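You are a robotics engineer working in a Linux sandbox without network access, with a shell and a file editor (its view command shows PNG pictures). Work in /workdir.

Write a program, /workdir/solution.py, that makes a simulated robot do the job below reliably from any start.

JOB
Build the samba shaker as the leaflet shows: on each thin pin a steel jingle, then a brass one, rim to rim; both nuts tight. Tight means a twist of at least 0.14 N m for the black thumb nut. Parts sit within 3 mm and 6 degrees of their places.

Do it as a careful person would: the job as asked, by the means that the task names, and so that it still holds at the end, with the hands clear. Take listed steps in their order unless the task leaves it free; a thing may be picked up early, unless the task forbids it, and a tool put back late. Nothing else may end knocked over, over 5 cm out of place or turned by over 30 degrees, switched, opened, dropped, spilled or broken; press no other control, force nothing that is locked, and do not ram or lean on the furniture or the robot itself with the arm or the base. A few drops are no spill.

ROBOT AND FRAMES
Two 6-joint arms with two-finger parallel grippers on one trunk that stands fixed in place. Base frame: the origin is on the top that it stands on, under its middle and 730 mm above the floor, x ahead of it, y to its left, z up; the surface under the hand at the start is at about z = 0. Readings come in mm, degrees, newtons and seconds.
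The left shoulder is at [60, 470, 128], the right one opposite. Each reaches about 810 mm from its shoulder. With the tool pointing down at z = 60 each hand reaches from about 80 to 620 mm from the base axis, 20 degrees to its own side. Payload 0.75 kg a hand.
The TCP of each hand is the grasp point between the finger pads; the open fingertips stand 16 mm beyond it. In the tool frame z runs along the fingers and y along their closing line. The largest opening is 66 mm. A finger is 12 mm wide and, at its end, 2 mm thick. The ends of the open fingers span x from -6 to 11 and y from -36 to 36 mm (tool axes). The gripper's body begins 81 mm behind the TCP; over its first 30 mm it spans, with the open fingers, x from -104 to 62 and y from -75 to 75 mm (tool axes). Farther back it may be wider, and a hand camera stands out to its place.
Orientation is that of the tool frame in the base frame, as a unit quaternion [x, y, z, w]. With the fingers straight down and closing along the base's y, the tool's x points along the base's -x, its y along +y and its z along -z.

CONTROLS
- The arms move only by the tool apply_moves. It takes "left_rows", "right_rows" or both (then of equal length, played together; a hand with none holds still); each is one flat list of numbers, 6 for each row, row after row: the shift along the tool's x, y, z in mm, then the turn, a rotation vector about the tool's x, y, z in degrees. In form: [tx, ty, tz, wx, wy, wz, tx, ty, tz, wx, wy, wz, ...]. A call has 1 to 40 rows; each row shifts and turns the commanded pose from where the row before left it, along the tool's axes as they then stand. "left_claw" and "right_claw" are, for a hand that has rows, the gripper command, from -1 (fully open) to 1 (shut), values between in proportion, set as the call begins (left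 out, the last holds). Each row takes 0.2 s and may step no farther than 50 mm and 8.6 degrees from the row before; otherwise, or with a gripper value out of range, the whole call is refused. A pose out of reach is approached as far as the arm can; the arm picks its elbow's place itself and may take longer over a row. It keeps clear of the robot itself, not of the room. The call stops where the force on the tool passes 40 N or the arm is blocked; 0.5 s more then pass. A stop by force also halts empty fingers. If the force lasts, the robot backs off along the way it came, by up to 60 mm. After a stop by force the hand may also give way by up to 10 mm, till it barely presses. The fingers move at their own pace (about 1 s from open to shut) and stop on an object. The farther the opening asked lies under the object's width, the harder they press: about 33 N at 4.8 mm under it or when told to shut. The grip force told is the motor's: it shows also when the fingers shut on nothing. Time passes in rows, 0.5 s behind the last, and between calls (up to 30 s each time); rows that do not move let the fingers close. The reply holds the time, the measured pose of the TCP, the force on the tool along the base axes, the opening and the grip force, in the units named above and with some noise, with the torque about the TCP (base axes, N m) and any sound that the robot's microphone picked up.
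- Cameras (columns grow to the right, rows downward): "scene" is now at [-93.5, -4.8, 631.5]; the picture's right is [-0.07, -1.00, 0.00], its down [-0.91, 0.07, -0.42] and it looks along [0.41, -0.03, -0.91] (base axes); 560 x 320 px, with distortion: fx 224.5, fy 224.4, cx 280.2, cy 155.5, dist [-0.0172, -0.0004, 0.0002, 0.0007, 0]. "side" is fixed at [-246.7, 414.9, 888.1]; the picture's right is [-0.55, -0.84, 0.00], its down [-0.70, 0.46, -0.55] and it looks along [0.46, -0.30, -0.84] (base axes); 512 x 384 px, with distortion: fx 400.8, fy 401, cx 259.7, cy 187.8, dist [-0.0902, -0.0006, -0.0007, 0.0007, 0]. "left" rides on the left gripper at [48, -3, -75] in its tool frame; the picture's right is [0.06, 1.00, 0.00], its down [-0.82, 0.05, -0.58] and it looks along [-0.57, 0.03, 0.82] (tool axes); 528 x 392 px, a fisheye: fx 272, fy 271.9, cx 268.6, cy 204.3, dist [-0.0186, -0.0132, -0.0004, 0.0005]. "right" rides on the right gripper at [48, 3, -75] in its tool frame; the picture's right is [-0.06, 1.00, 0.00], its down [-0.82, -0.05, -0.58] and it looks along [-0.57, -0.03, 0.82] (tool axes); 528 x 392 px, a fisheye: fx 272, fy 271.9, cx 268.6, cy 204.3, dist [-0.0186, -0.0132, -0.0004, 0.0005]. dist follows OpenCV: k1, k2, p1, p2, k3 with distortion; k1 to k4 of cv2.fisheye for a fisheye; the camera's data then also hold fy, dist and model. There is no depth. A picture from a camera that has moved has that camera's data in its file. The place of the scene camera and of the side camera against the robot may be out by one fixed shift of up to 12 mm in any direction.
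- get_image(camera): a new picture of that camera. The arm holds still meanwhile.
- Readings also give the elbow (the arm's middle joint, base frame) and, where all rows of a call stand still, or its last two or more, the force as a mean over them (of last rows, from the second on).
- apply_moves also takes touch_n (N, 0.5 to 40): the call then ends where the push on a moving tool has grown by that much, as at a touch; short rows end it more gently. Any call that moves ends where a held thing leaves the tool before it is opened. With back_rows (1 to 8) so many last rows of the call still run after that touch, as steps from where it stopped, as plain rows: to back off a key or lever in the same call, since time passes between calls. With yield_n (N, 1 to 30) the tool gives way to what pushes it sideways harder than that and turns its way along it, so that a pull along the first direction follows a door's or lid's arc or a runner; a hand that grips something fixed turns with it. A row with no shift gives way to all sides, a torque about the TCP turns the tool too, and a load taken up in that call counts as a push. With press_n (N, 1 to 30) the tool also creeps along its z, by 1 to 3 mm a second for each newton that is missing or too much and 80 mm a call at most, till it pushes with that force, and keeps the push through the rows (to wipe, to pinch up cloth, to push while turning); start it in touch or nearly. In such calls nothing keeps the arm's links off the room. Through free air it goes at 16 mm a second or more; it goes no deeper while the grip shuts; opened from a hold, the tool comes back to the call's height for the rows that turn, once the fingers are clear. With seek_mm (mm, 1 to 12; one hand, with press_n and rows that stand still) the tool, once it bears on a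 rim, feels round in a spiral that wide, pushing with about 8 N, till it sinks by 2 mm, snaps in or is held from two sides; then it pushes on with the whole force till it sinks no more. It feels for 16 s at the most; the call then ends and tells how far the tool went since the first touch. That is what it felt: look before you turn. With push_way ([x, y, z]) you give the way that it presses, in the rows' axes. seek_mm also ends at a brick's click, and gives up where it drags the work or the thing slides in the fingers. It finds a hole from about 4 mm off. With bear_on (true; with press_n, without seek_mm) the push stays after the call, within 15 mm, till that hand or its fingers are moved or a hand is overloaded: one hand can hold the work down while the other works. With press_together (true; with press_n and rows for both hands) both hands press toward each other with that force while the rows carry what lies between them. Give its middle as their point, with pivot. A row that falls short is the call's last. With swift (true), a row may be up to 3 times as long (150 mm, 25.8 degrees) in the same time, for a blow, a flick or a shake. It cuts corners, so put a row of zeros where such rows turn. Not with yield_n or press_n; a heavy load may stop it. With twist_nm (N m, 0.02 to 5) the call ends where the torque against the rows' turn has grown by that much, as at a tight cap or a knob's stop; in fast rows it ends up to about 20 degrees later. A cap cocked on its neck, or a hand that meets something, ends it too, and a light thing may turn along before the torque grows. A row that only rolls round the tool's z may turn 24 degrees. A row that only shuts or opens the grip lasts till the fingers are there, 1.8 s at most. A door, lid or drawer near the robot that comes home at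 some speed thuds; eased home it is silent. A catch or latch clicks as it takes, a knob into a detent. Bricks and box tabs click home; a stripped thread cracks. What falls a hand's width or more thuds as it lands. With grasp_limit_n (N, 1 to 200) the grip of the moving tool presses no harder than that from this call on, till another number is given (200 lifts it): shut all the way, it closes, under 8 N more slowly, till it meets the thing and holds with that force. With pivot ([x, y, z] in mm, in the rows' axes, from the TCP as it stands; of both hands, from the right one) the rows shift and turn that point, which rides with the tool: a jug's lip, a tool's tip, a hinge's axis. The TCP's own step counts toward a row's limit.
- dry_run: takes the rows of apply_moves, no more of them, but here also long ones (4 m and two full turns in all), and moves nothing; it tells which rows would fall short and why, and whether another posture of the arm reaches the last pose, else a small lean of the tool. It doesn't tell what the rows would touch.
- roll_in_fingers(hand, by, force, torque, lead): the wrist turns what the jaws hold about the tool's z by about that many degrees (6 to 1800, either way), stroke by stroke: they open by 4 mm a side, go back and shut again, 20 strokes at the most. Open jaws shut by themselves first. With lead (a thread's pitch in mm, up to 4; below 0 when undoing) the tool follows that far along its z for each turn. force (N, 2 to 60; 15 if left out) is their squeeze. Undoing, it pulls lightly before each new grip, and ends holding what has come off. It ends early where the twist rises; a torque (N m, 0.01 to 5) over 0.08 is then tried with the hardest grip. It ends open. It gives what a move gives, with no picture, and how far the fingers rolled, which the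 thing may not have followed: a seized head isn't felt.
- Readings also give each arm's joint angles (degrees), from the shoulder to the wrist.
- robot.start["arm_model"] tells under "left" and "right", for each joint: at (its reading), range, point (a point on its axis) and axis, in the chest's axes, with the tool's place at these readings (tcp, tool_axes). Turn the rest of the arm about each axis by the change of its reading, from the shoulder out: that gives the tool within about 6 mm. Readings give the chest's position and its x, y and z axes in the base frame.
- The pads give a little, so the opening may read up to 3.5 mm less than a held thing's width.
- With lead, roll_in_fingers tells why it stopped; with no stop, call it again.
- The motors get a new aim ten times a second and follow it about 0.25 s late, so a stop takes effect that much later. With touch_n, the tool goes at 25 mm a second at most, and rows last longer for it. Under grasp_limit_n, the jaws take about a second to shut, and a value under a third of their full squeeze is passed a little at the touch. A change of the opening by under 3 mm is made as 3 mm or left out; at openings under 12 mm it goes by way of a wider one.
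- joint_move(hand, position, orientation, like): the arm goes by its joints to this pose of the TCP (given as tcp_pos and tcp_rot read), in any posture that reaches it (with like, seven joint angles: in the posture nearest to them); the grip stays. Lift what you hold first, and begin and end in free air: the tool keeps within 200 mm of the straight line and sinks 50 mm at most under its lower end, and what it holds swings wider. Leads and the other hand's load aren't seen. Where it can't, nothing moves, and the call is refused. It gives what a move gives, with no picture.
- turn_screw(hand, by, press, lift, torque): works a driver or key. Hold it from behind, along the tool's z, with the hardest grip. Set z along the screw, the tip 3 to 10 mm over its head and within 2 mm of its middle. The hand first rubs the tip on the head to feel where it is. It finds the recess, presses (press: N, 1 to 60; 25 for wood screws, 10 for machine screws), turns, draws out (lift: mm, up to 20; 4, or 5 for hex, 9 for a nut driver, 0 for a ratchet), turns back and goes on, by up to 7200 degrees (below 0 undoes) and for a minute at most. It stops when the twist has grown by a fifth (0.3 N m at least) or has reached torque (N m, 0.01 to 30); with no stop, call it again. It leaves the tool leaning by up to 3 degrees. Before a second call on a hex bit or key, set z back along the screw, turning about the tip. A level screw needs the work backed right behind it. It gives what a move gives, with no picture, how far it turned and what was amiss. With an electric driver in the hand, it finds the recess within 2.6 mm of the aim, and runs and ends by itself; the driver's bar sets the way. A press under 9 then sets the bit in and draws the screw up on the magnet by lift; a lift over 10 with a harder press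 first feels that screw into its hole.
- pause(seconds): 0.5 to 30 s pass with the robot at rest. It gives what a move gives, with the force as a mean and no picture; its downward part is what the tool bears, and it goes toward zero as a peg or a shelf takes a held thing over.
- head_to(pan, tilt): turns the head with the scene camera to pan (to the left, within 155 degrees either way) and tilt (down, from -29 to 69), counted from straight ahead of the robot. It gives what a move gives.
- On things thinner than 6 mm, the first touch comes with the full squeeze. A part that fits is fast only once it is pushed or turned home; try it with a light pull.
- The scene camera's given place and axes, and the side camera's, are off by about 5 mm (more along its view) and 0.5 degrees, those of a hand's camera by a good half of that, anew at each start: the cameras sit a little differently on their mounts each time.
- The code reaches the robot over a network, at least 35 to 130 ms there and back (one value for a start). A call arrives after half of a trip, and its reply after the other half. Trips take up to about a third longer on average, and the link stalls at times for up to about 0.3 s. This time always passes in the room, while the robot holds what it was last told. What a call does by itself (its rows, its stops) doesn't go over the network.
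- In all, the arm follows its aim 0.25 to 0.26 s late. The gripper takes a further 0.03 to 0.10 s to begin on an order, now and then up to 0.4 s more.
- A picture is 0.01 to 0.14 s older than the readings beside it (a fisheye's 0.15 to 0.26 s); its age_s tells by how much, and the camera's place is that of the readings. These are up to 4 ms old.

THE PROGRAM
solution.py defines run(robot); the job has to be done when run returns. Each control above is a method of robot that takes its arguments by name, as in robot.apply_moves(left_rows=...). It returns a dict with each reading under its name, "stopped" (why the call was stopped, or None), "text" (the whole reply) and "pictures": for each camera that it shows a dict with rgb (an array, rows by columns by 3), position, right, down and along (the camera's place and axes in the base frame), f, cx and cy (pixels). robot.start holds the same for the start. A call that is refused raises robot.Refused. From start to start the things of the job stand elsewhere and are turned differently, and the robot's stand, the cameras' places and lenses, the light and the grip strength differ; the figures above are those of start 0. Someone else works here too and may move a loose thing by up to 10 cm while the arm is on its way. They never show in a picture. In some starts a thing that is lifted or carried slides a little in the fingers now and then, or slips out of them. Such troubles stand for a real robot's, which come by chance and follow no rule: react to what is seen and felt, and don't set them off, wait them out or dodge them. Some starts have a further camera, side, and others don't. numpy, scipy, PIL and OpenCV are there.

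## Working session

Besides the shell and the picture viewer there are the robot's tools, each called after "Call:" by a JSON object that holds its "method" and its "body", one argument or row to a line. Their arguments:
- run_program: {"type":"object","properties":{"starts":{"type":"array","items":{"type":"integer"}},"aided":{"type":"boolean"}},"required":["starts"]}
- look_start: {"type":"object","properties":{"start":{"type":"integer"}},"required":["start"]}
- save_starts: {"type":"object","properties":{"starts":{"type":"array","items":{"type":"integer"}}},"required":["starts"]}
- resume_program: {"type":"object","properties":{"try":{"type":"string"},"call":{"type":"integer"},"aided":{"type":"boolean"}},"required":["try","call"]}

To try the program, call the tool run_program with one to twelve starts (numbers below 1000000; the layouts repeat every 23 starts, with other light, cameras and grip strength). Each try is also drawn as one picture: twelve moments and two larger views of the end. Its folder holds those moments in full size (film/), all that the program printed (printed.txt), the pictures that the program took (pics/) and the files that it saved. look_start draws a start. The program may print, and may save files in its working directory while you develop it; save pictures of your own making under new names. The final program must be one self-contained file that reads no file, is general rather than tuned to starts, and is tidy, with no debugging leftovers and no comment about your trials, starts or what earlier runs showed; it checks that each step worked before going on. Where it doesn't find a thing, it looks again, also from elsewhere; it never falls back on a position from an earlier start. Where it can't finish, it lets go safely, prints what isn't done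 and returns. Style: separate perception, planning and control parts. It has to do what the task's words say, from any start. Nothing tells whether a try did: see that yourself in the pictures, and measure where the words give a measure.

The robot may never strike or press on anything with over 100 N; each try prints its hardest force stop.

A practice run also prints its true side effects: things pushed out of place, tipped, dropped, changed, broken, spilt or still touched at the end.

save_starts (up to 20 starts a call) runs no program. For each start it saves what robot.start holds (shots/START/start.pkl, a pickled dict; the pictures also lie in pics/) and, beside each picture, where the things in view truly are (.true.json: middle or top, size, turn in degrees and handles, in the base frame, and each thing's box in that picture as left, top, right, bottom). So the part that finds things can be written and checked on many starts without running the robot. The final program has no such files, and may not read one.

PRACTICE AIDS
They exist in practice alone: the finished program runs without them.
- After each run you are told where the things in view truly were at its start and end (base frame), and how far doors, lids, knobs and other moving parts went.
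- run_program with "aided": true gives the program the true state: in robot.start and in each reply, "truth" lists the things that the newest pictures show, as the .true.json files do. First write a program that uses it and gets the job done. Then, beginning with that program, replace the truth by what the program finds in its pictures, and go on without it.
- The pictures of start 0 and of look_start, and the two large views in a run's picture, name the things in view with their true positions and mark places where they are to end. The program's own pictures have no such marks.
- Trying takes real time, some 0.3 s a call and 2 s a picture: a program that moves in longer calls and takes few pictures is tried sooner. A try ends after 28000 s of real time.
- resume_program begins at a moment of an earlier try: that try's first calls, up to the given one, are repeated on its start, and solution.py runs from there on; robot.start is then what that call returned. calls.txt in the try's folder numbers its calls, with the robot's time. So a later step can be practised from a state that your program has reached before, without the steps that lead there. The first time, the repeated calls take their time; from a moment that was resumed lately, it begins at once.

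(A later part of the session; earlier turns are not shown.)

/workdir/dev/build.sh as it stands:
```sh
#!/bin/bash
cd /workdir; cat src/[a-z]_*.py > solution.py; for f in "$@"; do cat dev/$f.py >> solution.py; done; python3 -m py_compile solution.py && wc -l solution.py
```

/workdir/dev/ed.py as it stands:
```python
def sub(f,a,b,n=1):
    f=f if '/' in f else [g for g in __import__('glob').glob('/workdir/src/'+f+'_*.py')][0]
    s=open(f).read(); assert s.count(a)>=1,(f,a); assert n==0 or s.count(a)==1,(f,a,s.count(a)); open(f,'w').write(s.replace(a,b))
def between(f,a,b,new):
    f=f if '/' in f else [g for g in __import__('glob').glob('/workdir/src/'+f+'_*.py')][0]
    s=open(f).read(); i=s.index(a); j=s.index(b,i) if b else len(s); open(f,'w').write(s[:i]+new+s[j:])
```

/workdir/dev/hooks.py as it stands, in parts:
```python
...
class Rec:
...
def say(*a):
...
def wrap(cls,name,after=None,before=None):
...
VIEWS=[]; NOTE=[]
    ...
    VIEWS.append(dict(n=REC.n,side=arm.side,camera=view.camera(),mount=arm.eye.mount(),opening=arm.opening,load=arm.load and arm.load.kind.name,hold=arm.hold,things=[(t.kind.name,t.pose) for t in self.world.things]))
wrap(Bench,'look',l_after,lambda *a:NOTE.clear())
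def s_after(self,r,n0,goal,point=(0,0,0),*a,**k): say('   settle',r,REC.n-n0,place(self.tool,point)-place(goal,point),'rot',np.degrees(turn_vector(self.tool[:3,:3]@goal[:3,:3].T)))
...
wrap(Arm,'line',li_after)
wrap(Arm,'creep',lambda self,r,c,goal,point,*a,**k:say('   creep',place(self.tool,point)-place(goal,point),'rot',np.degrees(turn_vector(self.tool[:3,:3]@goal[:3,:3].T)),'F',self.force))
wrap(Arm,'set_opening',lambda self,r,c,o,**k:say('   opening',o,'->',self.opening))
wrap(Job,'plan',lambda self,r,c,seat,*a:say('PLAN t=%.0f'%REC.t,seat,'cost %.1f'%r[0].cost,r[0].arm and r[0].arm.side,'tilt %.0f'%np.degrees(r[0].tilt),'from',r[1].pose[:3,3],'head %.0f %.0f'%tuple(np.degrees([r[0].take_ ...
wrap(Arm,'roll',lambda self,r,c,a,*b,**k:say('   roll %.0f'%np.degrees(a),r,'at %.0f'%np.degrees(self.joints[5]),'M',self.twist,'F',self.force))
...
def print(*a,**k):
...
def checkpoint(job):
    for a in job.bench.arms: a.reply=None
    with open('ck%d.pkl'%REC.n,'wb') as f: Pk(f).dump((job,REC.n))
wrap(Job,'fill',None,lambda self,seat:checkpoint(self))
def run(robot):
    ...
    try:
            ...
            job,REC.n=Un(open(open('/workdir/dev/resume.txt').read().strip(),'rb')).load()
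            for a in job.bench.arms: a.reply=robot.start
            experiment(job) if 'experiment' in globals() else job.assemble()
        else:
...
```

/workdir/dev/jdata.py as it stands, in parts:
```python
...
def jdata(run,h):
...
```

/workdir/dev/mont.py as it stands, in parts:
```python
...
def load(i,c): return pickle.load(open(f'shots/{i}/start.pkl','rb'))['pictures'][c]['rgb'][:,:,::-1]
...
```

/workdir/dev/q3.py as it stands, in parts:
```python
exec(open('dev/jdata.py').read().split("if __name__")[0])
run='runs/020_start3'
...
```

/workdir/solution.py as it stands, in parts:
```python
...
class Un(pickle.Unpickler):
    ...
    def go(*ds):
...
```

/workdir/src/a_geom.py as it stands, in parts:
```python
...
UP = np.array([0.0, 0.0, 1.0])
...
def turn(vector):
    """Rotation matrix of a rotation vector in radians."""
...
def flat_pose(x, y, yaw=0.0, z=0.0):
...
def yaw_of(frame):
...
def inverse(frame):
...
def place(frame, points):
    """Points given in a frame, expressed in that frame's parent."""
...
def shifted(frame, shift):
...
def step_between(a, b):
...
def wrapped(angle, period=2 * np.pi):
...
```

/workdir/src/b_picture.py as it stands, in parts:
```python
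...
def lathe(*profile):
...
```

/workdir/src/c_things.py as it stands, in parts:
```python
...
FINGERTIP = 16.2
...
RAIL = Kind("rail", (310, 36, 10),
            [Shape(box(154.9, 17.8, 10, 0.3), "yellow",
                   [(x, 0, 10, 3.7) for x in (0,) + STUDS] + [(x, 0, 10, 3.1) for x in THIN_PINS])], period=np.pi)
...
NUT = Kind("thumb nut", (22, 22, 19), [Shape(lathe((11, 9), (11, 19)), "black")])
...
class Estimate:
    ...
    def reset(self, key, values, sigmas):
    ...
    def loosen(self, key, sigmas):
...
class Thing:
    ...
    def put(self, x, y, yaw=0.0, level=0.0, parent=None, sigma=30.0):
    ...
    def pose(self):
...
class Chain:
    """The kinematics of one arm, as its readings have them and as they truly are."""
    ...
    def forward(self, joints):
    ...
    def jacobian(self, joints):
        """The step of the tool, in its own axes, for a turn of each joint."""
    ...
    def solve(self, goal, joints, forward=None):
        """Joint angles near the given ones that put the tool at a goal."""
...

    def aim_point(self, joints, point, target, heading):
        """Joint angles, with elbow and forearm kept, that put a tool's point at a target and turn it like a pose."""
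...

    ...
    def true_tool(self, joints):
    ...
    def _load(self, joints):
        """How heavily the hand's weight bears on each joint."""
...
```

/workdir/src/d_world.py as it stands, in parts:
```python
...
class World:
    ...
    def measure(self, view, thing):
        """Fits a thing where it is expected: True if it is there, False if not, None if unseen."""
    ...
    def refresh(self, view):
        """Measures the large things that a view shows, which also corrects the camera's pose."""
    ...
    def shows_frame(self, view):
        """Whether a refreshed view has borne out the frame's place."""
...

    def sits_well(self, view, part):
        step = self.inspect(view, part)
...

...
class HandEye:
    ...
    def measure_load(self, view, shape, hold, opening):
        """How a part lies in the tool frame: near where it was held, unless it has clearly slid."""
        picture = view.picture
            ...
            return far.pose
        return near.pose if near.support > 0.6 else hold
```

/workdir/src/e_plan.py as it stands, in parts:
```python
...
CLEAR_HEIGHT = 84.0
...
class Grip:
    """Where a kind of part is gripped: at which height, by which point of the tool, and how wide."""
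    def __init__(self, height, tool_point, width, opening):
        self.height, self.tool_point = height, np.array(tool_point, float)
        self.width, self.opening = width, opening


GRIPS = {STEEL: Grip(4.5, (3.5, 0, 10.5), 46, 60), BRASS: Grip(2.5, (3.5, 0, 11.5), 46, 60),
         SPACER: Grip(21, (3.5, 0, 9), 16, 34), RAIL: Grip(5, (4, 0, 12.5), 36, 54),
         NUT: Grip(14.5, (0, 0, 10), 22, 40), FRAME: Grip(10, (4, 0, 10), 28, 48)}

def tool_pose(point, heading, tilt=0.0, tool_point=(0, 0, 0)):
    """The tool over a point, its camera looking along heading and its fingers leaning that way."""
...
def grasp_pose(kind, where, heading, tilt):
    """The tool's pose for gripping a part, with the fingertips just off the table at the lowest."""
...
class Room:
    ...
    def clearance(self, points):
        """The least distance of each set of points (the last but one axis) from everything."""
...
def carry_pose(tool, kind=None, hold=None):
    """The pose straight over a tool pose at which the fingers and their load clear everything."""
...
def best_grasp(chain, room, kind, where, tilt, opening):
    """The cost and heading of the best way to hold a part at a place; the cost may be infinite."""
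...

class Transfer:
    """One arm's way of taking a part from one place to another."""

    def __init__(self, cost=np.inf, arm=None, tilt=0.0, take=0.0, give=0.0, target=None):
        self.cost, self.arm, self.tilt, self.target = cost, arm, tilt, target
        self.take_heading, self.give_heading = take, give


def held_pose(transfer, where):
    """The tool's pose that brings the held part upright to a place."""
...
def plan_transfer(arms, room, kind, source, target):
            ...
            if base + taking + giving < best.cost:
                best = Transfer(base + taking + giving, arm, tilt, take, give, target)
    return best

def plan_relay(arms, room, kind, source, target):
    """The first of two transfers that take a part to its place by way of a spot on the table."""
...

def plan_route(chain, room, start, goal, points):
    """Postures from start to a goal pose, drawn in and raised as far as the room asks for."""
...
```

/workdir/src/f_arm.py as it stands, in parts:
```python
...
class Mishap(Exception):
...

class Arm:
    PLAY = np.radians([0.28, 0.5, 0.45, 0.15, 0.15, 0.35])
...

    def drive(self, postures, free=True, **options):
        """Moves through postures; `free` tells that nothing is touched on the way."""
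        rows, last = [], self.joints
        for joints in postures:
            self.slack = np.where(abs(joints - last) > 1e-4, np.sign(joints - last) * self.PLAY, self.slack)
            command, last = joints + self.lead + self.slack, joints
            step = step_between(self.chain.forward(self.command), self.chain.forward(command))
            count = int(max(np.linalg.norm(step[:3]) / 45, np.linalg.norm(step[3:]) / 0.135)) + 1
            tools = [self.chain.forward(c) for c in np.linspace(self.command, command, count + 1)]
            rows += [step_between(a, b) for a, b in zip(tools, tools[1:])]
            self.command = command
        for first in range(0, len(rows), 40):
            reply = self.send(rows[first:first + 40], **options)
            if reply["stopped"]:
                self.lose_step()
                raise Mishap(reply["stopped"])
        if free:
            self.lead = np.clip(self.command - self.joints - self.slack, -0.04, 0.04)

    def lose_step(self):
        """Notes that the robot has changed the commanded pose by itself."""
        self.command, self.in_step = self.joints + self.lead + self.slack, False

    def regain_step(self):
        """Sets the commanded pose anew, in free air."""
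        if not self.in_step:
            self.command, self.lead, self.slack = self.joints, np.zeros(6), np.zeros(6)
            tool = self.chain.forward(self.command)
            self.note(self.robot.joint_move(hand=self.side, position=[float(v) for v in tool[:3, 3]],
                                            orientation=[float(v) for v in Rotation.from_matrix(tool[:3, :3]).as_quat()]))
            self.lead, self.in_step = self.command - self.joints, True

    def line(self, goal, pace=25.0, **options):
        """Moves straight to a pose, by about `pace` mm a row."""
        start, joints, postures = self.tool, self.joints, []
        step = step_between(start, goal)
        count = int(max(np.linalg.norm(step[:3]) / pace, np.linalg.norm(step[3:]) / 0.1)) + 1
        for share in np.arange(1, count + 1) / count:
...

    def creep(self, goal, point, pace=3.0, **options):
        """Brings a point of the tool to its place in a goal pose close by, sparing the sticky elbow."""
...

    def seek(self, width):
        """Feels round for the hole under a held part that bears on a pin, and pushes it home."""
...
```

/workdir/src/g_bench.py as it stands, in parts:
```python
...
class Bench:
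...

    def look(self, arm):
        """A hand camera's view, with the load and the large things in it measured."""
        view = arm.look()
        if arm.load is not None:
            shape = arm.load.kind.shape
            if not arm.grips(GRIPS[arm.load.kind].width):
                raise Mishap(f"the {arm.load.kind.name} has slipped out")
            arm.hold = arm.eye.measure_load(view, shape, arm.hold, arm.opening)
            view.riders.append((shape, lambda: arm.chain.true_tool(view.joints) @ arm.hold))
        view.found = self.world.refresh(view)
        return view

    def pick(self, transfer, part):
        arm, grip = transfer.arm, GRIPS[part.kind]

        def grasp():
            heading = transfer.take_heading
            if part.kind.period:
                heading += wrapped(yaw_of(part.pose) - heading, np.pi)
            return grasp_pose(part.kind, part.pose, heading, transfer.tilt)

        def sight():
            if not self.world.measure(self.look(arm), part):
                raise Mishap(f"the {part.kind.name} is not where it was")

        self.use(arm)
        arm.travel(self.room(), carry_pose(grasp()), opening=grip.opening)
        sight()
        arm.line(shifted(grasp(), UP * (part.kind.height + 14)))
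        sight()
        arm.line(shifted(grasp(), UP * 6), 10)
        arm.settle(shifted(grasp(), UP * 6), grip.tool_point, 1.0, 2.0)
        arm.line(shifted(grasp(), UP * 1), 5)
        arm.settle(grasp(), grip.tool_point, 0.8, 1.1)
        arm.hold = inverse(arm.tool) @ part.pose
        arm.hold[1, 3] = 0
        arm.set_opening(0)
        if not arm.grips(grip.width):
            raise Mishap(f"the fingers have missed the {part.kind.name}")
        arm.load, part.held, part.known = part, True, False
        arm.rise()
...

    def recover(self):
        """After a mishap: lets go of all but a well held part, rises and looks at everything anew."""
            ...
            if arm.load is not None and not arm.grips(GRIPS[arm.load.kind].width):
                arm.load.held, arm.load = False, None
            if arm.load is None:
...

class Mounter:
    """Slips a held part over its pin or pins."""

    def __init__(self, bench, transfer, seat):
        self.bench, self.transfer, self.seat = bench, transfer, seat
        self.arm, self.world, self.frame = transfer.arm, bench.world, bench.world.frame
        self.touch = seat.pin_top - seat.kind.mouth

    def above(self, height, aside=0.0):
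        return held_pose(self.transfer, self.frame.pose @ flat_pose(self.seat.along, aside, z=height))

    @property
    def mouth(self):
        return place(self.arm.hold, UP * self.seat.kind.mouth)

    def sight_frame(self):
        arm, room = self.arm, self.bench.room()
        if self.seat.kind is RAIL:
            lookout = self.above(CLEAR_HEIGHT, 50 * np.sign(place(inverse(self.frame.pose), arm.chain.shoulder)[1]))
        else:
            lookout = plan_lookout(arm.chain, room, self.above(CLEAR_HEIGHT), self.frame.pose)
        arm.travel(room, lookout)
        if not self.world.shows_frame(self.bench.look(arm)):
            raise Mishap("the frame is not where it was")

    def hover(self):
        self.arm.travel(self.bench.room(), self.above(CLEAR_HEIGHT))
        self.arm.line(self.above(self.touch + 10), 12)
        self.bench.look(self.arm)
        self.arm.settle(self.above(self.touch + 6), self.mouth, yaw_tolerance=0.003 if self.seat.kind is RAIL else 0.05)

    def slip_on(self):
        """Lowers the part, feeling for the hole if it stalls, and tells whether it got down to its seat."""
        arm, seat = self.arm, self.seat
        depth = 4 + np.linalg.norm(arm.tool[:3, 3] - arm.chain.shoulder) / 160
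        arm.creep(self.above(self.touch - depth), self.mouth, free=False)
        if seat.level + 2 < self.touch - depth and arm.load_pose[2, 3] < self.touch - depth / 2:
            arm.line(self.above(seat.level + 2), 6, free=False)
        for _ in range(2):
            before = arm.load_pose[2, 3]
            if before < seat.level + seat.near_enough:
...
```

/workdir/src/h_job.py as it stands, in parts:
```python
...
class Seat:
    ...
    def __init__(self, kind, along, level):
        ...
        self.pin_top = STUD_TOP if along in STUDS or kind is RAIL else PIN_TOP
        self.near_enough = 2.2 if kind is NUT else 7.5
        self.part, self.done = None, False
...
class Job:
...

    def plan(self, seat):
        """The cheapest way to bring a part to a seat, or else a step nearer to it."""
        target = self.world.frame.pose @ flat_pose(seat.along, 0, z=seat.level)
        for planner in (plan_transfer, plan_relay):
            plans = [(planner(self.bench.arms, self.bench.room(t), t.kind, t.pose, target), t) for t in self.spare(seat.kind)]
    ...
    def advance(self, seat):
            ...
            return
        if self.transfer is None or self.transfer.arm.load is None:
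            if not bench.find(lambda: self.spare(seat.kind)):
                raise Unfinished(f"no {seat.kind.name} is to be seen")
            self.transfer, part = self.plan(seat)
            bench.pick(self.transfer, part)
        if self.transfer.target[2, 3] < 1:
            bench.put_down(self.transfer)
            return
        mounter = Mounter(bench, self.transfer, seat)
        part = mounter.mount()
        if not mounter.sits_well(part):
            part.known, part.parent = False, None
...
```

```bash
cd /workdir && cp -r src src_bak2 && cat > /tmp/e1.py <<'EOF'
exec(open('dev/ed.py').read())
sub('c','''    def aim_point(self''','''    def reconcile(self, tool, joints):
        """The joint angles that agree best with the tool's reading and with their own coarse ones."""
        weights = np.array([20, 20, 20, 900, 900, 900])
        slopes = np.vstack([self.jacobian(joints) * weights[:, None], 1400 * np.eye(6)])
        misses = np.r_[step_between(self.forward(joints), tool) * weights, np.zeros(6)]
        return joints + np.linalg.lstsq(slopes, misses, rcond=None)[0]

    def aim_point(self''')
sub('c','_load(','load(',0)
between('f','class Arm:','    @property','''class Friction:
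    """How far the command has to lead each joint, learnt as the arm moves.

    The lead is a sum of four terms: an offset, the sag under the load, and the play on the side to which
    the joint moves, without and with load. A joint that is to stay is held in the middle of its play."""

    GUESS = np.radians([[0, 0, 0.28, 0], [0.3, -1.5, 0.12, 0.65], [0.1, -0.8, 0.35, 0.35],
                        [0, 0, 0.15, 0], [-0.05, 0, 0.18, 0], [0, 0, 0.3, 0]])
    SIGMAS = np.radians([[0.15, 0, 0.1, 0], [0.3, 0.3, 0.1, 0.15], [0.3, 0.5, 0.12, 0.15],
                         [0.1, 0, 0.04, 0], [0.1, 0, 0.04, 0], [0.15, 0, 0.1, 0]])
    SCATTER = np.radians([0.08, 0.15, 0.2, 0.12, 0.15, 0.1])

    def __init__(self, chain):
        self.chain, self.values = chain, self.GUESS.copy()
        self.covariance = np.array([np.diag(sigmas ** 2) for sigmas in self.SIGMAS])

    def _terms(self, joints, ways):
        loads = self.chain.load(joints)
        return np.c_[np.ones(6), loads, ways, ways * abs(loads)]

    def lead(self, joints, ways=np.zeros(6)):
        return (self._terms(joints, ways) * self.values).sum(1)

    def learn(self, command, joints, ways, last_step, moved):
        """Takes in where a move in free air has ended; a joint that stuck needs some more lead."""
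        terms, miss = self._terms(joints, ways), command - joints - self.lead(joints, ways)
        miss = np.where(abs(moved) < 0.3 * abs(last_step), ways * np.maximum(miss * ways, self.SCATTER), miss)
        self.covariance[:, 0, 0] += (0.4 * self.SCATTER * abs(ways)) ** 2 + (0.004 * np.linalg.norm(moved[:3])) ** 2
        cross = np.einsum("jab,jb->ja", self.covariance, terms)
        noise = (self.SCATTER + 0.06 * abs(last_step)) ** 2
        gain = cross * (abs(ways) / ((cross * terms).sum(1) + noise))[:, None]
        self.values += gain * np.clip(miss, -0.012, 0.012)[:, None]
        self.covariance -= gain[:, :, None] * cross[:, None]


class Arm:
    SHOULDER = np.eye(6)[1]

    def __init__(self, robot, side, estimate):
        self.robot, self.side, self.estimate = robot, side, estimate
        self.chain = Chain(estimate, robot.start, side)
        self.friction, self.eye = Friction(self.chain), None
        self.load, self.hold = None, None
        self.note(robot.start)
        self.lose_step()

    def note(self, reply):
        """Takes the readings of a reply."""
        def read(name):
            return reply[f"{self.side}_{name}"]

        self.reading = pose(read("tcp_pos"), Rotation.from_quat(read("tcp_rot")).as_matrix())
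        self.joints = self.chain.reconcile(self.reading, np.radians(read("joint angles"))[Chain.JOINTS])
        self.opening, self.force, self.twist = read("grip_width"), np.array(read("contact_force")), read("moment")[2]
        return reply

''')
between('f','    def drive(','    def line(','''    def drive(self, postures, free=True, **options):
        """Moves through postures; `free` tells that nothing is touched on the way."""
        rows, start = [], self.joints
        for last, joints in zip([start] + postures, postures):
            ways = np.sign(joints - last) * (abs(joints - last) > 3e-4)
            command = joints + self.friction.lead(joints, ways)
            step = step_between(self.chain.forward(self.command), self.chain.forward(command))
            count = int(max(np.linalg.norm(step[:3]) / 45, np.linalg.norm(step[3:]) / 0.135)) + 1
            tools = [self.chain.forward(c) for c in np.linspace(self.command, command, count + 1)]
            rows += [step_between(a, b) for a, b in zip(tools, tools[1:])]
            self.command = command
        for first in range(0, len(rows), 40):
            reply = self.send(rows[first:first + 40], **options)
            if reply["stopped"]:
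                self.lose_step()
                raise Mishap(reply["stopped"])
        if free and self.in_step:
            self.friction.learn(self.command, self.joints, ways, joints - last, self.joints - start)

    def lose_step(self):
        """Notes that the robot has changed the commanded pose by itself."""
        self.command, self.in_step = self.joints + self.friction.lead(self.joints), False

    def regain_step(self):
        """Sets the commanded pose anew, in free air."""
        if not self.in_step:
            self.lose_step()
            tool = self.chain.forward(self.command)
            try:
                self.note(self.robot.joint_move(
                    hand=self.side, position=[float(v) for v in tool[:3, 3]],
                    orientation=[float(v) for v in Rotation.from_matrix(tool[:3, :3]).as_quat()]))
                self.in_step = True
            except self.robot.Refused as refusal:
                print(f"The {self.side} arm goes on from where it stands: {refusal}")

''')
between('f','    def creep(','    def seek(','''    def span(self):
        return np.linalg.norm((self.tool[:3, 3] - self.chain.shoulder)[:2])

    def corrections(self, goal, point, aside, height, yaw):
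        """Joint turns that bring a point of the tool to its place in a goal pose close by.

        The sticky elbow is spared, and so is each joint whose share of the miss is within its tolerance."""
        change = self.chain.aim_point(self.joints, point, place(goal, point), goal) - self.joints
        span = self.span()
        return change * (abs(change) > (aside / span, height / span, 1, 1, aside / Chain.WRIST, yaw))

    def settle(self, goal, point, aside=0.4, height=np.inf, yaw=0.05, tries=7):
        """Works a point of the tool onto its place in a goal pose or, with no tolerance of height, over it."""
        for _ in range(tries):
            change = self.corrections(goal, point, aside, height, yaw)
            if not change.any():
                return True
            self.drive([self.joints + change])
        return False

    def dip(self, goal, point, depth, yaw=0.05):
        """Lowers a point of the tool through its place in a goal pose and on by `depth`, unless it meets
        something; each step is so short that it presses with a few newtons only. Returns the depth reached."""
        def reached():
            return place(goal, point)[2] - place(self.tool, point)[2]

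        stride = max(3.0, self.span() ** 2 / 41000)
        for _ in range(12):
            before = reached()
            if before > depth:
                break
            change = self.corrections(shifted(goal, -UP * max(0, before)), point, 0.7, np.inf, yaw)
            self.drive([self.joints + change + self.SHOULDER * stride / self.span()], free=False)
            if reached() < before + 0.7:
                break
        return reached()

''')
sub('dev/hooks.py',"wrap(Arm,'creep',lambda self,r,c,goal,point,*a,**k:say('   creep',","wrap(Arm,'dip',lambda self,r,c,goal,point,*a,**k:say('   dip',")
sub('dev/hooks.py',"    for a in job.bench.arms: a.reply=None\n","")
sub('dev/hooks.py',"            for a in job.bench.arms: a.reply=robot.start\n","")
sub('dev/jdata.py','C._load','C.load')
EOF
python3 /tmp/e1.py; grep -n "reply\b" src/g_bench.py src/h_job.py; grep -n "_loads" src/*.py
cat > dev/x2.py <<'EOF'

def run(robot):
    global REC
    REC=Rec(robot)
    b=Bench(REC); rng=np.random.default_rng(1)
    arm=b.arms[0]; arm.regain_step(); b.arms[1].regain_step()
    b.park(b.arms[1]); pt=np.array([4,0,14.])
    f=lambda v:'%4.1f %4.1f %4.1f'%tuple(v)
    for k in range(18):
        r=(560,450,330)[k%3]; h=-1.1+rng.uniform(-.3,.3)
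        goal=tool_pose(place(flat_pose(60,470,h),(r,0,100)),h+rng.uniform(-1,1),0.12*(r>500),pt)
        arm.travel(b.room(),shifted(goal,UP*30)); arm.line(shifted(goal,UP*7),12)
        R=turn(UP*h); e=lambda:R.T@(place(arm.tool,pt)-place(goal,pt))
        e0=e(); n=REC.n; ok=arm.settle(goal,pt); e1=e(); n=REC.n-n
        tr=[]; d0=Arm.drive
        def dr(s,*a,**k): d0(s,*a,**k); tr.append(f(e()))
        Arm.drive=dr; arm.dip(goal,pt,6); Arm.drive=d0
        goal=shifted(goal,-UP*35); arm.line(goal,6)
        print('[r%d]'%r,f(e0),'| n%d'%n,f(e1),'|',' ; '.join(tr),'| line',f(e()))
    print('[f]',np.degrees(arm.friction.values).round(2).tolist())
    pickle.dump(dict(views=VIEWS,log=REC.log,start=robot.start),open('log.pkl','wb'))
EOF
dev/build.sh hooks x2
```

```text
src/c_things.py:170:        self._seen_at, self._loads = self.rest, (None, None)
src/c_things.py:226:        if self._loads[0] is not joints:
src/c_things.py:228:            self._loads = joints, (heights[6] - np.array(heights[:6])) / 1e-5 / 500
src/c_things.py:229:        return self._loads[1]
1850 solution.py
```

Call:
{"method": "run_program", "body": {
  "starts": [3]
}}

```text
start 3: the program ran to its end; ended at 208 s after 189 calls; force stops 0; side effects: none; picture: runs/021_start3/film.png
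truly, at the start (base frame, mm): green shaker frame middle [265.0, 0.0, 32.0], turned -90.0 degrees; steel jingle middle [354.0, 312.0, 28.0], turned -99.0 degrees; steel jingle middle [431.0, 299.0, 28.0], turned -99.0 degrees; steel jingle middle [342.0, 235.0, 28.0], turned -99.0 degrees; steel jingle middle [419.0, 222.0, 28.0], turned -99.0 degrees; brass jingle middle [328.0, -175.0, 23.0], turned -88.0 degrees; brass jingle middle [406.0, -173.0, 23.0], turned -88.0 degrees; brass jingle middle [331.0, -253.0, 23.0], turned -88.0 degrees; brass jingle middle [409.0, -250.0, 23.0], turned -88.0 degrees; red spacer middle [386.0, 115.0, 15.0], turned -44.0 degrees; red spacer middle [250.0, 322.0, 15.0], turned -93.0 degrees; red spacer middle [560.0, -232.0, 15.0], turned 54.0 degrees; yellow top rail middle [131.0, -57.0, 5.0], turned 99.0 degrees; black thumb nut middle [186.0, -297.0, 10.0], turned 80.0 degrees; black thumb nut middle [423.0, -331.0, 10.0], turned -39.0 degrees; jingle peg board middle [369.0, -213.0, 16.0], turned -88.0 degrees
truly, at the end (base frame, mm): green shaker frame middle [265.0, 0.0, 32.0], turned -90.0 degrees; steel jingle middle [354.0, 312.0, 28.0], turned -99.0 degrees; steel jingle middle [431.0, 299.0, 28.0], turned -99.0 degrees; steel jingle middle [342.0, 235.0, 28.0], turned -99.0 degrees; steel jingle middle [419.0, 222.0, 28.0], turned -99.0 degrees; brass jingle middle [328.0, -175.0, 23.0], turned -88.0 degrees; brass jingle middle [406.0, -173.0, 23.0], turned -88.0 degrees; brass jingle middle [331.0, -253.0, 23.0], turned -88.0 degrees; brass jingle middle [409.0, -250.0, 23.0], turned -88.0 degrees; red spacer middle [386.0, 115.0, 15.0], turned -44.0 degrees; red spacer middle [250.0, 322.0, 15.0], turned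 -93.0 degrees; red spacer middle [560.0, -232.0, 15.0], turned 54.0 degrees; yellow top rail middle [131.0, -57.0, 5.0], turned 99.0 degrees; black thumb nut middle [186.0, -297.0, 10.0], turned 80.0 degrees; black thumb nut middle [423.0, -331.0, 10.0], turned -39.0 degrees; jingle peg board middle [386.0, 267.0, 16.0], turned -99.0 degrees
[r560] -2.3  2.8  2.6 | n6  0.4  0.1  6.2 |  0.3 -0.0 -4.1 ;  0.5  0.1 -12.0 | line  1.2 -1.5 -0.5
[r450] -0.5 -1.2  5.5 | n2  0.2  0.2  5.2 |  0.0 -0.2 -1.1 ; -0.5  0.1 -6.5 | line  0.5  0.1 -0.4
[r330]  0.0 -0.5  7.0 | n4  0.5 -0.2  7.0 | -0.1  0.1  3.0 ; -0.4 -0.6  0.3 ; -0.4 -0.5 -2.5 ;  0.2 -0.7 -5.6 ; -0.8 -0.7 -9.6 | line  0.1  0.6 -0.5
[r560] -1.6 -1.4  4.0 | n7  0.9 -0.2  9.1 |  2.2 -0.1  3.3 ; -0.4 -0.2 -4.9 ;  0.6 -0.4 -11.0 | line  0.9 -0.7  1.0
[r450]  0.4 -0.1  6.6 | n0  0.4 -0.1  6.6 |  0.9 -0.2  1.8 ; -0.1 -0.1 -3.5 ;  0.2 -1.0 -8.2 | line  0.4 -0.6  0.0
[r330]  0.2 -0.7  6.4 | n1  0.2 -0.3  6.1 | -0.6 -0.4  2.1 ;  0.3 -0.5 -0.9 ; -0.9 -0.2 -4.8 ; -0.1 -0.3 -8.7 | line  0.4 -0.4 -0.0
[r560] -0.0  0.9  7.7 | n1  0.5 -0.3  7.1 |  1.0 -0.5  1.2 ; -0.1 -0.8 -6.0 | line  0.9 -0.1  2.2
[r450] -0.3  0.1  5.7 | n4 -0.0  0.0  6.1 |  1.3  0.6  1.4 ; -0.0  0.0 -4.6 ;  0.1 -0.4 -10.3 | line  1.1  0.2 -0.6
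[r330] -1.7  0.4  6.8 | n4  0.9  0.3  6.6 | -0.0 -0.0  3.0 ; -0.5 -0.0 -1.0 ; -0.8  0.1 -4.5 ;  1.0  0.0 -7.2 | line -1.7  0.1 -0.7
[r560] -0.2 -0.3  7.2 | n2  0.0 -0.2  6.8 |  0.3 -0.8  1.5 ; -0.6  0.6 -6.1 | line  0.3  1.7  3.6
[r450] -1.1  0.6  5.7 | n2  0.6  0.3  5.6 | -0.4 -0.2 -1.1 ; -0.2 -1.0 -6.8 | line -0.3 -0.8 -1.4
[r330]  0.5 -1.6  7.1 | n1  0.1 -0.1  6.9 | -1.0  0.1  2.5 ;  1.1 -0.0  0.0 ;  0.2  0.1 -2.4 ;  0.7  0.1 -3.7 ; -0.1  0.1 -8.0 | line -0.1 -0.3 -0.7
[r560] -0.4 -0.7  4.6 | n7  1.6 -0.1  2.8 | -0.2  0.6 -2.9 ; -0.6  1.5 -10.5 | line -0.6  0.0  1.8
[r450] -1.2  0.5  6.0 | n6  0.3  0.4  5.2 | -1.1  0.3 -0.9 ; -0.6  0.6 -6.7 | line -0.6 -0.1 -1.3
[r330] -0.1  0.1  6.9 | n1  0.5  0.1  6.6 | -0.3 -0.2  2.4 ; -1.5 -0.1 -2.1 ;  0.3 -0.3 -5.4 ;  0.1 -0.4 -10.3 | line  0.6 -0.6 -0.6
[r560]  0.7  0.3  6.6 | n0  0.7  0.3  6.6 |  0.7  0.5 -0.2 ;  1.7  0.8 -4.7 ; -0.2 -0.1 -11.1 | line  0.0 -0.4  0.8
[r450]  0.6 -0.5  7.3 | n7  1.5 -0.2  7.8 | -0.7 -0.2  2.9 ; -0.2 -0.2 -2.8 ; -1.7 -0.2 -9.0 | line -0.3 -0.3 -0.6
[r330] -0.5  0.8  7.7 | n5  0.9 -0.1  7.4 |  0.5 -0.3  3.5 ; -0.3 -0.7  0.0 ; -0.7 -1.3 -3.1 ; -1.6  0.6 -7.1 | line -0.4  0.6 -0.5
[f] [[-0.03, 0.0, 0.24, 0.0], [0.32, -1.4, 0.1, 0.69], [0.12, -1.15, 0.36, 0.37], [0.08, 0.0, 0.11, 0.0], [-0.03, 0.0, 0.2, 0.0], [0.15, 0.0, 0.29, 0.0]]
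```

```bash
cd /workdir && cat runs/021_start3/printed.txt | cut -c1-220
```

```text
[r560] -2.3  2.8  2.6 | n6  0.4  0.1  6.2 |  0.3 -0.0 -4.1 ;  0.5  0.1 -12.0 | line  1.2 -1.5 -0.5
[r450] -0.5 -1.2  5.5 | n2  0.2  0.2  5.2 |  0.0 -0.2 -1.1 ; -0.5  0.1 -6.5 | line  0.5  0.1 -0.4
[r330]  0.0 -0.5  7.0 | n4  0.5 -0.2  7.0 | -0.1  0.1  3.0 ; -0.4 -0.6  0.3 ; -0.4 -0.5 -2.5 ;  0.2 -0.7 -5.6 ; -0.8 -0.7 -9.6 | line  0.1  0.6 -0.5
[r560] -1.6 -1.4  4.0 | n7  0.9 -0.2  9.1 |  2.2 -0.1  3.3 ; -0.4 -0.2 -4.9 ;  0.6 -0.4 -11.0 | line  0.9 -0.7  1.0
[r450]  0.4 -0.1  6.6 | n0  0.4 -0.1  6.6 |  0.9 -0.2  1.8 ; -0.1 -0.1 -3.5 ;  0.2 -1.0 -8.2 | line  0.4 -0.6  0.0
[r330]  0.2 -0.7  6.4 | n1  0.2 -0.3  6.1 | -0.6 -0.4  2.1 ;  0.3 -0.5 -0.9 ; -0.9 -0.2 -4.8 ; -0.1 -0.3 -8.7 | line  0.4 -0.4 -0.0
[r560] -0.0  0.9  7.7 | n1  0.5 -0.3  7.1 |  1.0 -0.5  1.2 ; -0.1 -0.8 -6.0 | line  0.9 -0.1  2.2
[r450] -0.3  0.1  5.7 | n4 -0.0  0.0  6.1 |  1.3  0.6  1.4 ; -0.0  0.0 -4.6 ;  0.1 -0.4 -10.3 | line  1.1  0.2 -0.6
[r330] -1.7  0.4  6.8 | n4  0.9  0.3  6.6 | -0.0 -0.0  3.0 ; -0.5 -0.0 -1.0 ; -0.8  0.1 -4.5 ;  1.0  0.0 -7.2 | line -1.7  0.1 -0.7
[r560] -0.2 -0.3  7.2 | n2  0.0 -0.2  6.8 |  0.3 -0.8  1.5 ; -0.6  0.6 -6.1 | line  0.3  1.7  3.6
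[r450] -1.1  0.6  5.7 | n2  0.6  0.3  5.6 | -0.4 -0.2 -1.1 ; -0.2 -1.0 -6.8 | line -0.3 -0.8 -1.4
[r330]  0.5 -1.6  7.1 | n1  0.1 -0.1  6.9 | -1.0  0.1  2.5 ;  1.1 -0.0  0.0 ;  0.2  0.1 -2.4 ;  0.7  0.1 -3.7 ; -0.1  0.1 -8.0 | line -0.1 -0.3 -0.7
[r560] -0.4 -0.7  4.6 | n7  1.6 -0.1  2.8 | -0.2  0.6 -2.9 ; -0.6  1.5 -10.5 | line -0.6  0.0  1.8
[r450] -1.2  0.5  6.0 | n6  0.3  0.4  5.2 | -1.1  0.3 -0.9 ; -0.6  0.6 -6.7 | line -0.6 -0.1 -1.3
[r330] -0.1  0.1  6.9 | n1  0.5  0.1  6.6 | -0.3 -0.2  2.4 ; -1.5 -0.1 -2.1 ;  0.3 -0.3 -5.4 ;  0.1 -0.4 -10.3 | line  0.6 -0.6 -0.6
[r560]  0.7  0.3  6.6 | n0  0.7  0.3  6.6 |  0.7  0.5 -0.2 ;  1.7  0.8 -4.7 ; -0.2 -0.1 -11.1 | line  0.0 -0.4  0.8
[r450]  0.6 -0.5  7.3 | n7  1.5 -0.2  7.8 | -0.7 -0.2  2.9 ; -0.2 -0.2 -2.8 ; -1.7 -0.2 -9.0 | line -0.3 -0.3 -0.6
[r330] -0.5  0.8  7.7 | n5  0.9 -0.1  7.4 |  0.5 -0.3  3.5 ; -0.3 -0.7  0.0 ; -0.7 -1.3 -3.1 ; -1.6  0.6 -7.1 | line -0.4  0.6 -0.5
[f] [[-0.03, 0.0, 0.24, 0.0], [0.32, -1.4, 0.1, 0.69], [0.12, -1.15, 0.36, 0.37], [0.08, 0.0, 0.11, 0.0], [-0.03, 0.0, 0.2, 0.0], [0.15, 0.0, 0.29, 0.0]]
```

```bash
cd /workdir && cat > /tmp/e2.py <<'EOF'
exec(open('dev/ed.py').read())
sub('f','''            self.friction.learn(self.command, self.joints, ways, joints - last, self.joints - start)
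''','''            self.friction.learn(self.command, self.joints, ways, joints - last, self.joints - start)
        elif free:
            self.command = self.joints + self.friction.lead(self.joints, ways)
''')
sub('f','''        self.load, self.hold = None, None
''','''        self.load, self.hold, self.askew = None, None, False
''')
sub('f','''    def corrections(self''','''    def poise(self, goal, height):
        """Moves to a place over a goal pose from which the shoulder alone lowers the tool into it."""
        joints = self.chain.solve(goal, self.joints, self.chain.true_tool)
        self.line(self.chain.true_tool(joints - self.SHOULDER * height / self.span()), 12)

    def corrections(self''')
sub('d','''        """How a part lies in the tool frame: near where it was held, unless it has clearly slid."""''',
 '''        """How a part lies in the tool frame: near where it was held, unless it has clearly slid; None if askew."""''')
sub('d','''        return near.pose if near.support > 0.6 else hold''','''        if near.support > 0.6:
            return near.pose
        return hold if near.support > 0.25 else None''')
between('e','class Transfer:','def held_pose','''class Transfer:
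    """One arm's way of taking a part from one place to another: its seat, or a spot on the table."""

    def __init__(self, cost=np.inf, arm=None, tilt=0.0, take=0.0, give=0.0):
        self.cost, self.arm, self.tilt, self.spot = cost, arm, tilt, None
        self.take_heading, self.give_heading = take, give


''')
sub('e','Transfer(base + taking + giving, arm, tilt, take, give, target)','Transfer(base + taking + giving, arm, tilt, take, give)')
between('e','def plan_relay','def plan_route','''def free_spots(room, kind, yaw, arms):
    """The poses on the table that best leave room round a part and suit the arms, each with its cost."""
    spots = np.mgrid[70:480:20, -300:301:20, 0:1].reshape(3, -1).T.astype(float)
    body = lathe((kind.width / 2, 1), (kind.width / 2, kind.height))[::4]
    body = np.vstack([body + (x, 0, 0) for x in np.linspace(-0.5, 0.5, 7) * (kind.length - kind.width)])
    gaps = room.clearance(spots[:, None] + place(flat_pose(0, 0, yaw), body))
    spans = np.max([np.linalg.norm(spots - arm.chain.shoulder * (1, 1, 0), axis=1) for arm in arms], 0)
    ranks = np.maximum(spans, 520) + 4 * np.maximum(0, 35 - gaps)
    return [(flat_pose(*spots[i, :2], yaw), 0.1 * max(0, 30 - gaps[i])) for i in np.argsort(ranks)[:8] if gaps[i] > 10]


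def plan_relay(arms, room, kind, source, target):
    """The first of two transfers that take a part to its place by way of a spot on the table."""
    best = Transfer()
    for spot, cost in free_spots(room, kind, yaw_of(source), arms):
        first = plan_transfer(arms, room, kind, source, spot)
        first.cost += plan_transfer(arms, room, kind, spot, target).cost + cost
        if first.cost < best.cost:
            best, first.spot = first, spot
    return best


def plan_set_down(transfer, room, target):
    """How to put a held part down where it can be gripped anew."""
    arm, kind, best = transfer.arm, transfer.arm.load.kind, Transfer()
    for spot, cost in free_spots(room, kind, yaw_of(target), [arm]):
        giving, heading = best_grasp(arm.chain, room, kind, spot, transfer.tilt, GRIPS[kind].opening)
        cost += giving + np.linalg.norm(spot[:3, 3] - target[:3, 3]) / 200
        if cost < best.cost:
            best = Transfer(cost, arm, transfer.tilt, give=heading)
            best.spot = spot
    return best


''')
sub('e','BRASS: Grip(2.5, (3.5, 0, 11.5), 46, 60)','BRASS: Grip(2.5, (3.5, 0, 10.7), 46, 60)')
between('g','    def look(self, arm):','    def recover(','''    def look(self, arm):
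        """A hand camera's view, with the load and the large things in it measured."""
        view = arm.look()
        if arm.load is not None:
            kind = arm.load.kind
            if not arm.grips(GRIPS[kind].width):
                raise Mishap(f"the {kind.name} has slipped out")
            hold = arm.eye.measure_load(view, kind.shape, arm.hold, arm.opening)
            if hold is not None:
                arm.hold = hold
            elif not arm.askew:
                arm.askew = True
                raise Mishap(f"the {kind.name} sits askew in the fingers")
            view.riders.append((kind.shape, lambda: arm.chain.true_tool(view.joints) @ arm.hold))
        view.found = self.world.refresh(view)
        return view

    def sight(self, arm, part):
        """Measures a part from where the hand is; returns how far that has changed its place."""
        view, before = self.look(arm), part.pose
        if not self.world.measure(view, part):
            self.world.estimate.loosen(part, (8, 8, 0.03 * bool(part.kind.period)))
            if not self.world.measure(view, part):
                raise Mishap(f"the {part.kind.name} is not where it was")
        return np.linalg.norm(part.pose[:3, 3] - before[:3, 3])

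    def pick(self, transfer, part):
        arm, grip = transfer.arm, GRIPS[part.kind]

        def grasp():
            heading = transfer.take_heading
            if part.kind.period:
                heading += wrapped(yaw_of(part.pose) - heading, np.pi)
            return grasp_pose(part.kind, part.pose, heading, transfer.tilt)

        self.use(arm)
        arm.travel(self.room(), carry_pose(grasp()), opening=grip.opening)
        self.sight(arm, part)
        for _ in range(3):
            arm.line(shifted(grasp(), UP * (grip.depth(part.kind) + 8)))
            if self.sight(arm, part) < 2.5:
                break
        arm.line(shifted(grasp(), UP), 6)
        arm.settle(grasp(), grip.tool_point, 0.8, 1.1, 0.02 if part.kind.period else 0.1)
        arm.hold = inverse(arm.tool) @ part.pose
        arm.hold[1, 3] = 0
        arm.set_opening(0)
        if not arm.grips(grip.width):
            raise Mishap(f"the fingers have missed the {part.kind.name}")
        arm.load, part.held, part.known = part, True, False
        arm.rise()
        self.look(arm)

    def release(self, arm):
        part = arm.load
        arm.set_opening(GRIPS[part.kind].width + 8)
        arm.load, arm.askew, part.held = None, False, False
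        return part

    def put_down(self, transfer):
        """Lowers a held part onto a spot on the table until it bears, and lets go."""
        arm = transfer.arm
        self.use(arm)
        arm.travel(self.room(), carry_pose(held_pose(transfer, transfer.spot), arm.load.kind, arm.hold))
        self.look(arm)
        goal = held_pose(transfer, transfer.spot)
        arm.poise(goal, 26 if arm.askew else 8)
        arm.dip(goal, arm.hold[:3, 3], 1)
        where = arm.load_pose
        self.release(arm).put(*where[:2, 3], yaw_of(where), sigma=4)
        arm.rise()

''')
sub('e','''        self.width, self.opening = width, opening
''','''        self.width, self.opening = width, opening

    def depth(self, kind):
        """How far the fingertips reach down beside the part."""
        return kind.height - self.height + FINGERTIP - self.tool_point[2]
''')
sub('g','arm.load.held, arm.load = False, None','arm.load.held, arm.load, arm.askew = False, None, False')
between('g','class Mounter:','    def sits_well(','''class Mounter:
    """Slips a held part over its pin or pins, by light pecks."""

    AIMS = [(0, 0)] * 3 + [(1.2 * np.cos(a), 1.2 * np.sin(a)) for a in np.radians([0, 180, 60, 240, 120, 300])]

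    def __init__(self, bench, transfer, seat):
        self.bench, self.transfer, self.seat = bench, transfer, seat
        self.arm, self.world, self.frame = transfer.arm, bench.world, bench.world.frame
        self.touch = seat.pin_top - seat.kind.mouth
        self.yaw_tolerance = 0.003 if seat.kind is RAIL else 0.1

    def above(self, height, along=0.0, aside=0.0):
        return held_pose(self.transfer, self.frame.pose @ flat_pose(self.seat.along + along, aside, z=height))

    @property
    def mouth(self):
        return place(self.arm.hold, UP * self.seat.kind.mouth)

    @property
    def gap(self):
        """How far the part is over its seat."""
        return self.arm.load_pose[2, 3] - self.seat.level

    def check_frame(self):
        if not self.world.shows_frame(self.bench.look(self.arm)):
            raise Mishap("the frame is not where it was")

    def approach(self):
        """Sights the frame from where all of it shows, then comes over the pin."""
        arm, room = self.arm, self.bench.room()
        if self.seat.kind is RAIL:
            side = np.sign(place(inverse(self.frame.pose), arm.chain.shoulder)[1])
            arm.travel(room, self.above(CLEAR_HEIGHT, aside=50 * side))
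        else:
            arm.travel(room, plan_lookout(arm.chain, room, self.above(CLEAR_HEIGHT), self.frame.pose))
        self.check_frame()
        arm.travel(room, self.above(CLEAR_HEIGHT))

    def peck(self, aim):
        """Tries once to lower the part over its pin and tells whether it got down to its seat."""
        arm, seat = self.arm, self.seat
        arm.poise(self.above(self.touch), 7)
        arm.regain_step()
        self.check_frame()
        goal = self.above(self.touch, *aim)
        arm.settle(goal, self.mouth, yaw=self.yaw_tolerance)
        depth = arm.dip(goal, self.mouth, 6, self.yaw_tolerance)
        if depth > 6 and self.gap > 4:
            arm.line(self.above(seat.level + 2.5), 6, free=False)
        while seat.kind is RAIL and self.gap > seat.near_enough:
            before = self.gap
            arm.seek(3)
            self.world.estimate.loosen(self.frame, (4, 4, 0.02))
            if self.gap > before - 3:
                break
        self.world.estimate.loosen(self.frame, (0.6, 0.6, 0.004))
        if self.gap < seat.near_enough + 2:
            self.bench.look(arm)
        return self.gap < seat.near_enough

    def mount(self):
        """Returns the part, let go at its seat."""
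        self.bench.use(self.arm)
        for index, aim in enumerate(self.AIMS):
            if index % (1 if self.seat.kind is RAIL else 3) == 0:
                self.approach()
            if self.peck(aim):
                part = self.bench.release(self.arm)
                part.put(self.seat.along, 0, level=self.seat.level, parent=self.frame, sigma=0.6)
                if part.kind is RAIL:
                    self.world.estimate.reset(part, 0, (0.5, 0.5, 0.003))
                return part
        self.arm.askew = True
        raise Mishap(f"the {self.seat} doesn't go on")

''')
between('h','        if self.transfer is None or','        mounter = Mounter','''        if self.transfer is None or self.transfer.arm.load is None:
            if not bench.find(lambda: self.spare(seat.kind)):
                raise Unfinished(f"no {seat.kind.name} is to be seen")
            self.transfer, part = self.plan(seat)
            bench.pick(self.transfer, part)
        elif self.transfer.arm.askew:
            self.transfer = plan_set_down(self.transfer, bench.room(), self.target(seat))
        if self.transfer.spot is not None:
            bench.put_down(self.transfer)
            return
''')
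sub('h','''    def plan(self, seat):
        """The cheapest way to bring a part to a seat, or else a step nearer to it."""
        target = self.world.frame.pose @ flat_pose(seat.along, 0, z=seat.level)
''','''    def target(self, seat):
        return self.world.frame.pose @ flat_pose(seat.along, 0, z=seat.level)

    def plan(self, seat):
        """The cheapest way to bring a part to a seat, or else a step nearer to it."""
        target = self.target(seat)
''')
sub('h','self.near_enough = 2.2 if kind is NUT else 7.5','self.near_enough = 2.3 if kind is NUT else 6.5')
sub('dev/hooks.py',"'to',r[0].target is not None and r[0].target[:3,3])","'to',self.target(seat)[:3,3],'' if r[0].spot is None else 'via %s'%r[0].spot[:3,3])")
sub('dev/hooks.py',"wrap(Arm,'set_opening'","wrap(Mounter,'peck',lambda self,r,c,aim:say('   PECK',self.seat.kind.name,r,'gap %.1f'%self.gap))\nwrap(Arm,'set_opening'")
sub('dev/hooks.py',"wrap(Bench,'look',l_after","wrap(HandEye,'measure_load',lambda self,r,c,*a:r is None and say('   askew %.2f %.2f'%tuple(f.support for f in self.last_hold)))\nwrap(Bench,'look',l_after")
EOF
python3 /tmp/e2.py; dev/build.sh hooks; grep -n "look" runs/018_start2/log.txt | sed -n '/\[40[0-9]\]\|\[41[0-9]\]\|\[42[0-9]\]\|\[44[0-9]\]/p' | cut -c1-250
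```

```text
1888 solution.py
228:[403]    look right z 102 hold 0.90/0.90 [ 4.3  0.  16.2] tilt [-0.3 -0.1] peg 0.86  | fra 0.91 [-0.   0.1  0.1] | spa 0.90 [-1.1  0.4  0.6]
229:[406]    look right z 103 hold 0.81/0.81 [ 4.2  0.1 16.1] tilt [-0.3 -0.1] peg 0.71  | spa 0.94 [0.3 0.7 0. ] | spa!!! 0.80 [-0.2  0.6  0.2]
232:[411]    look right z 95 hold 0.82/0.82 [ 4.3  0.1 16.1] tilt [-0.3 -0. ] fra 1.00 [-0.1  0.9  0. ] | spa 0.88 [0.5 0.1 0. ] | spa!!! 0.76 [-0.2 -0.2 -0.2]
233:[416]    look right z 89 hold 0.89/0.89 [ 4.1  0.1 16.1] tilt [-0.3 -0. ] peg 0.91 
239:[425]    look right z 103  peg 0.93  | rai 0.94 [-1.   3.9  0.5]
242:[428]    look right z 101  peg 1.00  | fra 0.89 [-0.2 -1.3 -2. ]
250:[442]    look right z 104 hold 0.79/0.74 [-0.4  0.  24.4] tilt [ 0.5 -0.2] peg 1.00  | fra 0.99 [ 0.9  0.5 -0.4] | rai 0.76 [-0.6  0.8  0.2]
251:[446]    look right z 96 hold 0.79/0.82 [-0.5 -0.  24.6] tilt [ 0.4 -0.2] peg 0.89  | peg 1.00  | fra 0.96 [ 0.5  0.2 -0.4] | rai 0.92 [-0.  -0.1  0.6]
```

```bash
cd /workdir && R=runs/018_start2; python3 dev/m.py m1 0.9 2 $R/v0411.jpg $R/v0416.jpg
```

```text
(no output)
```

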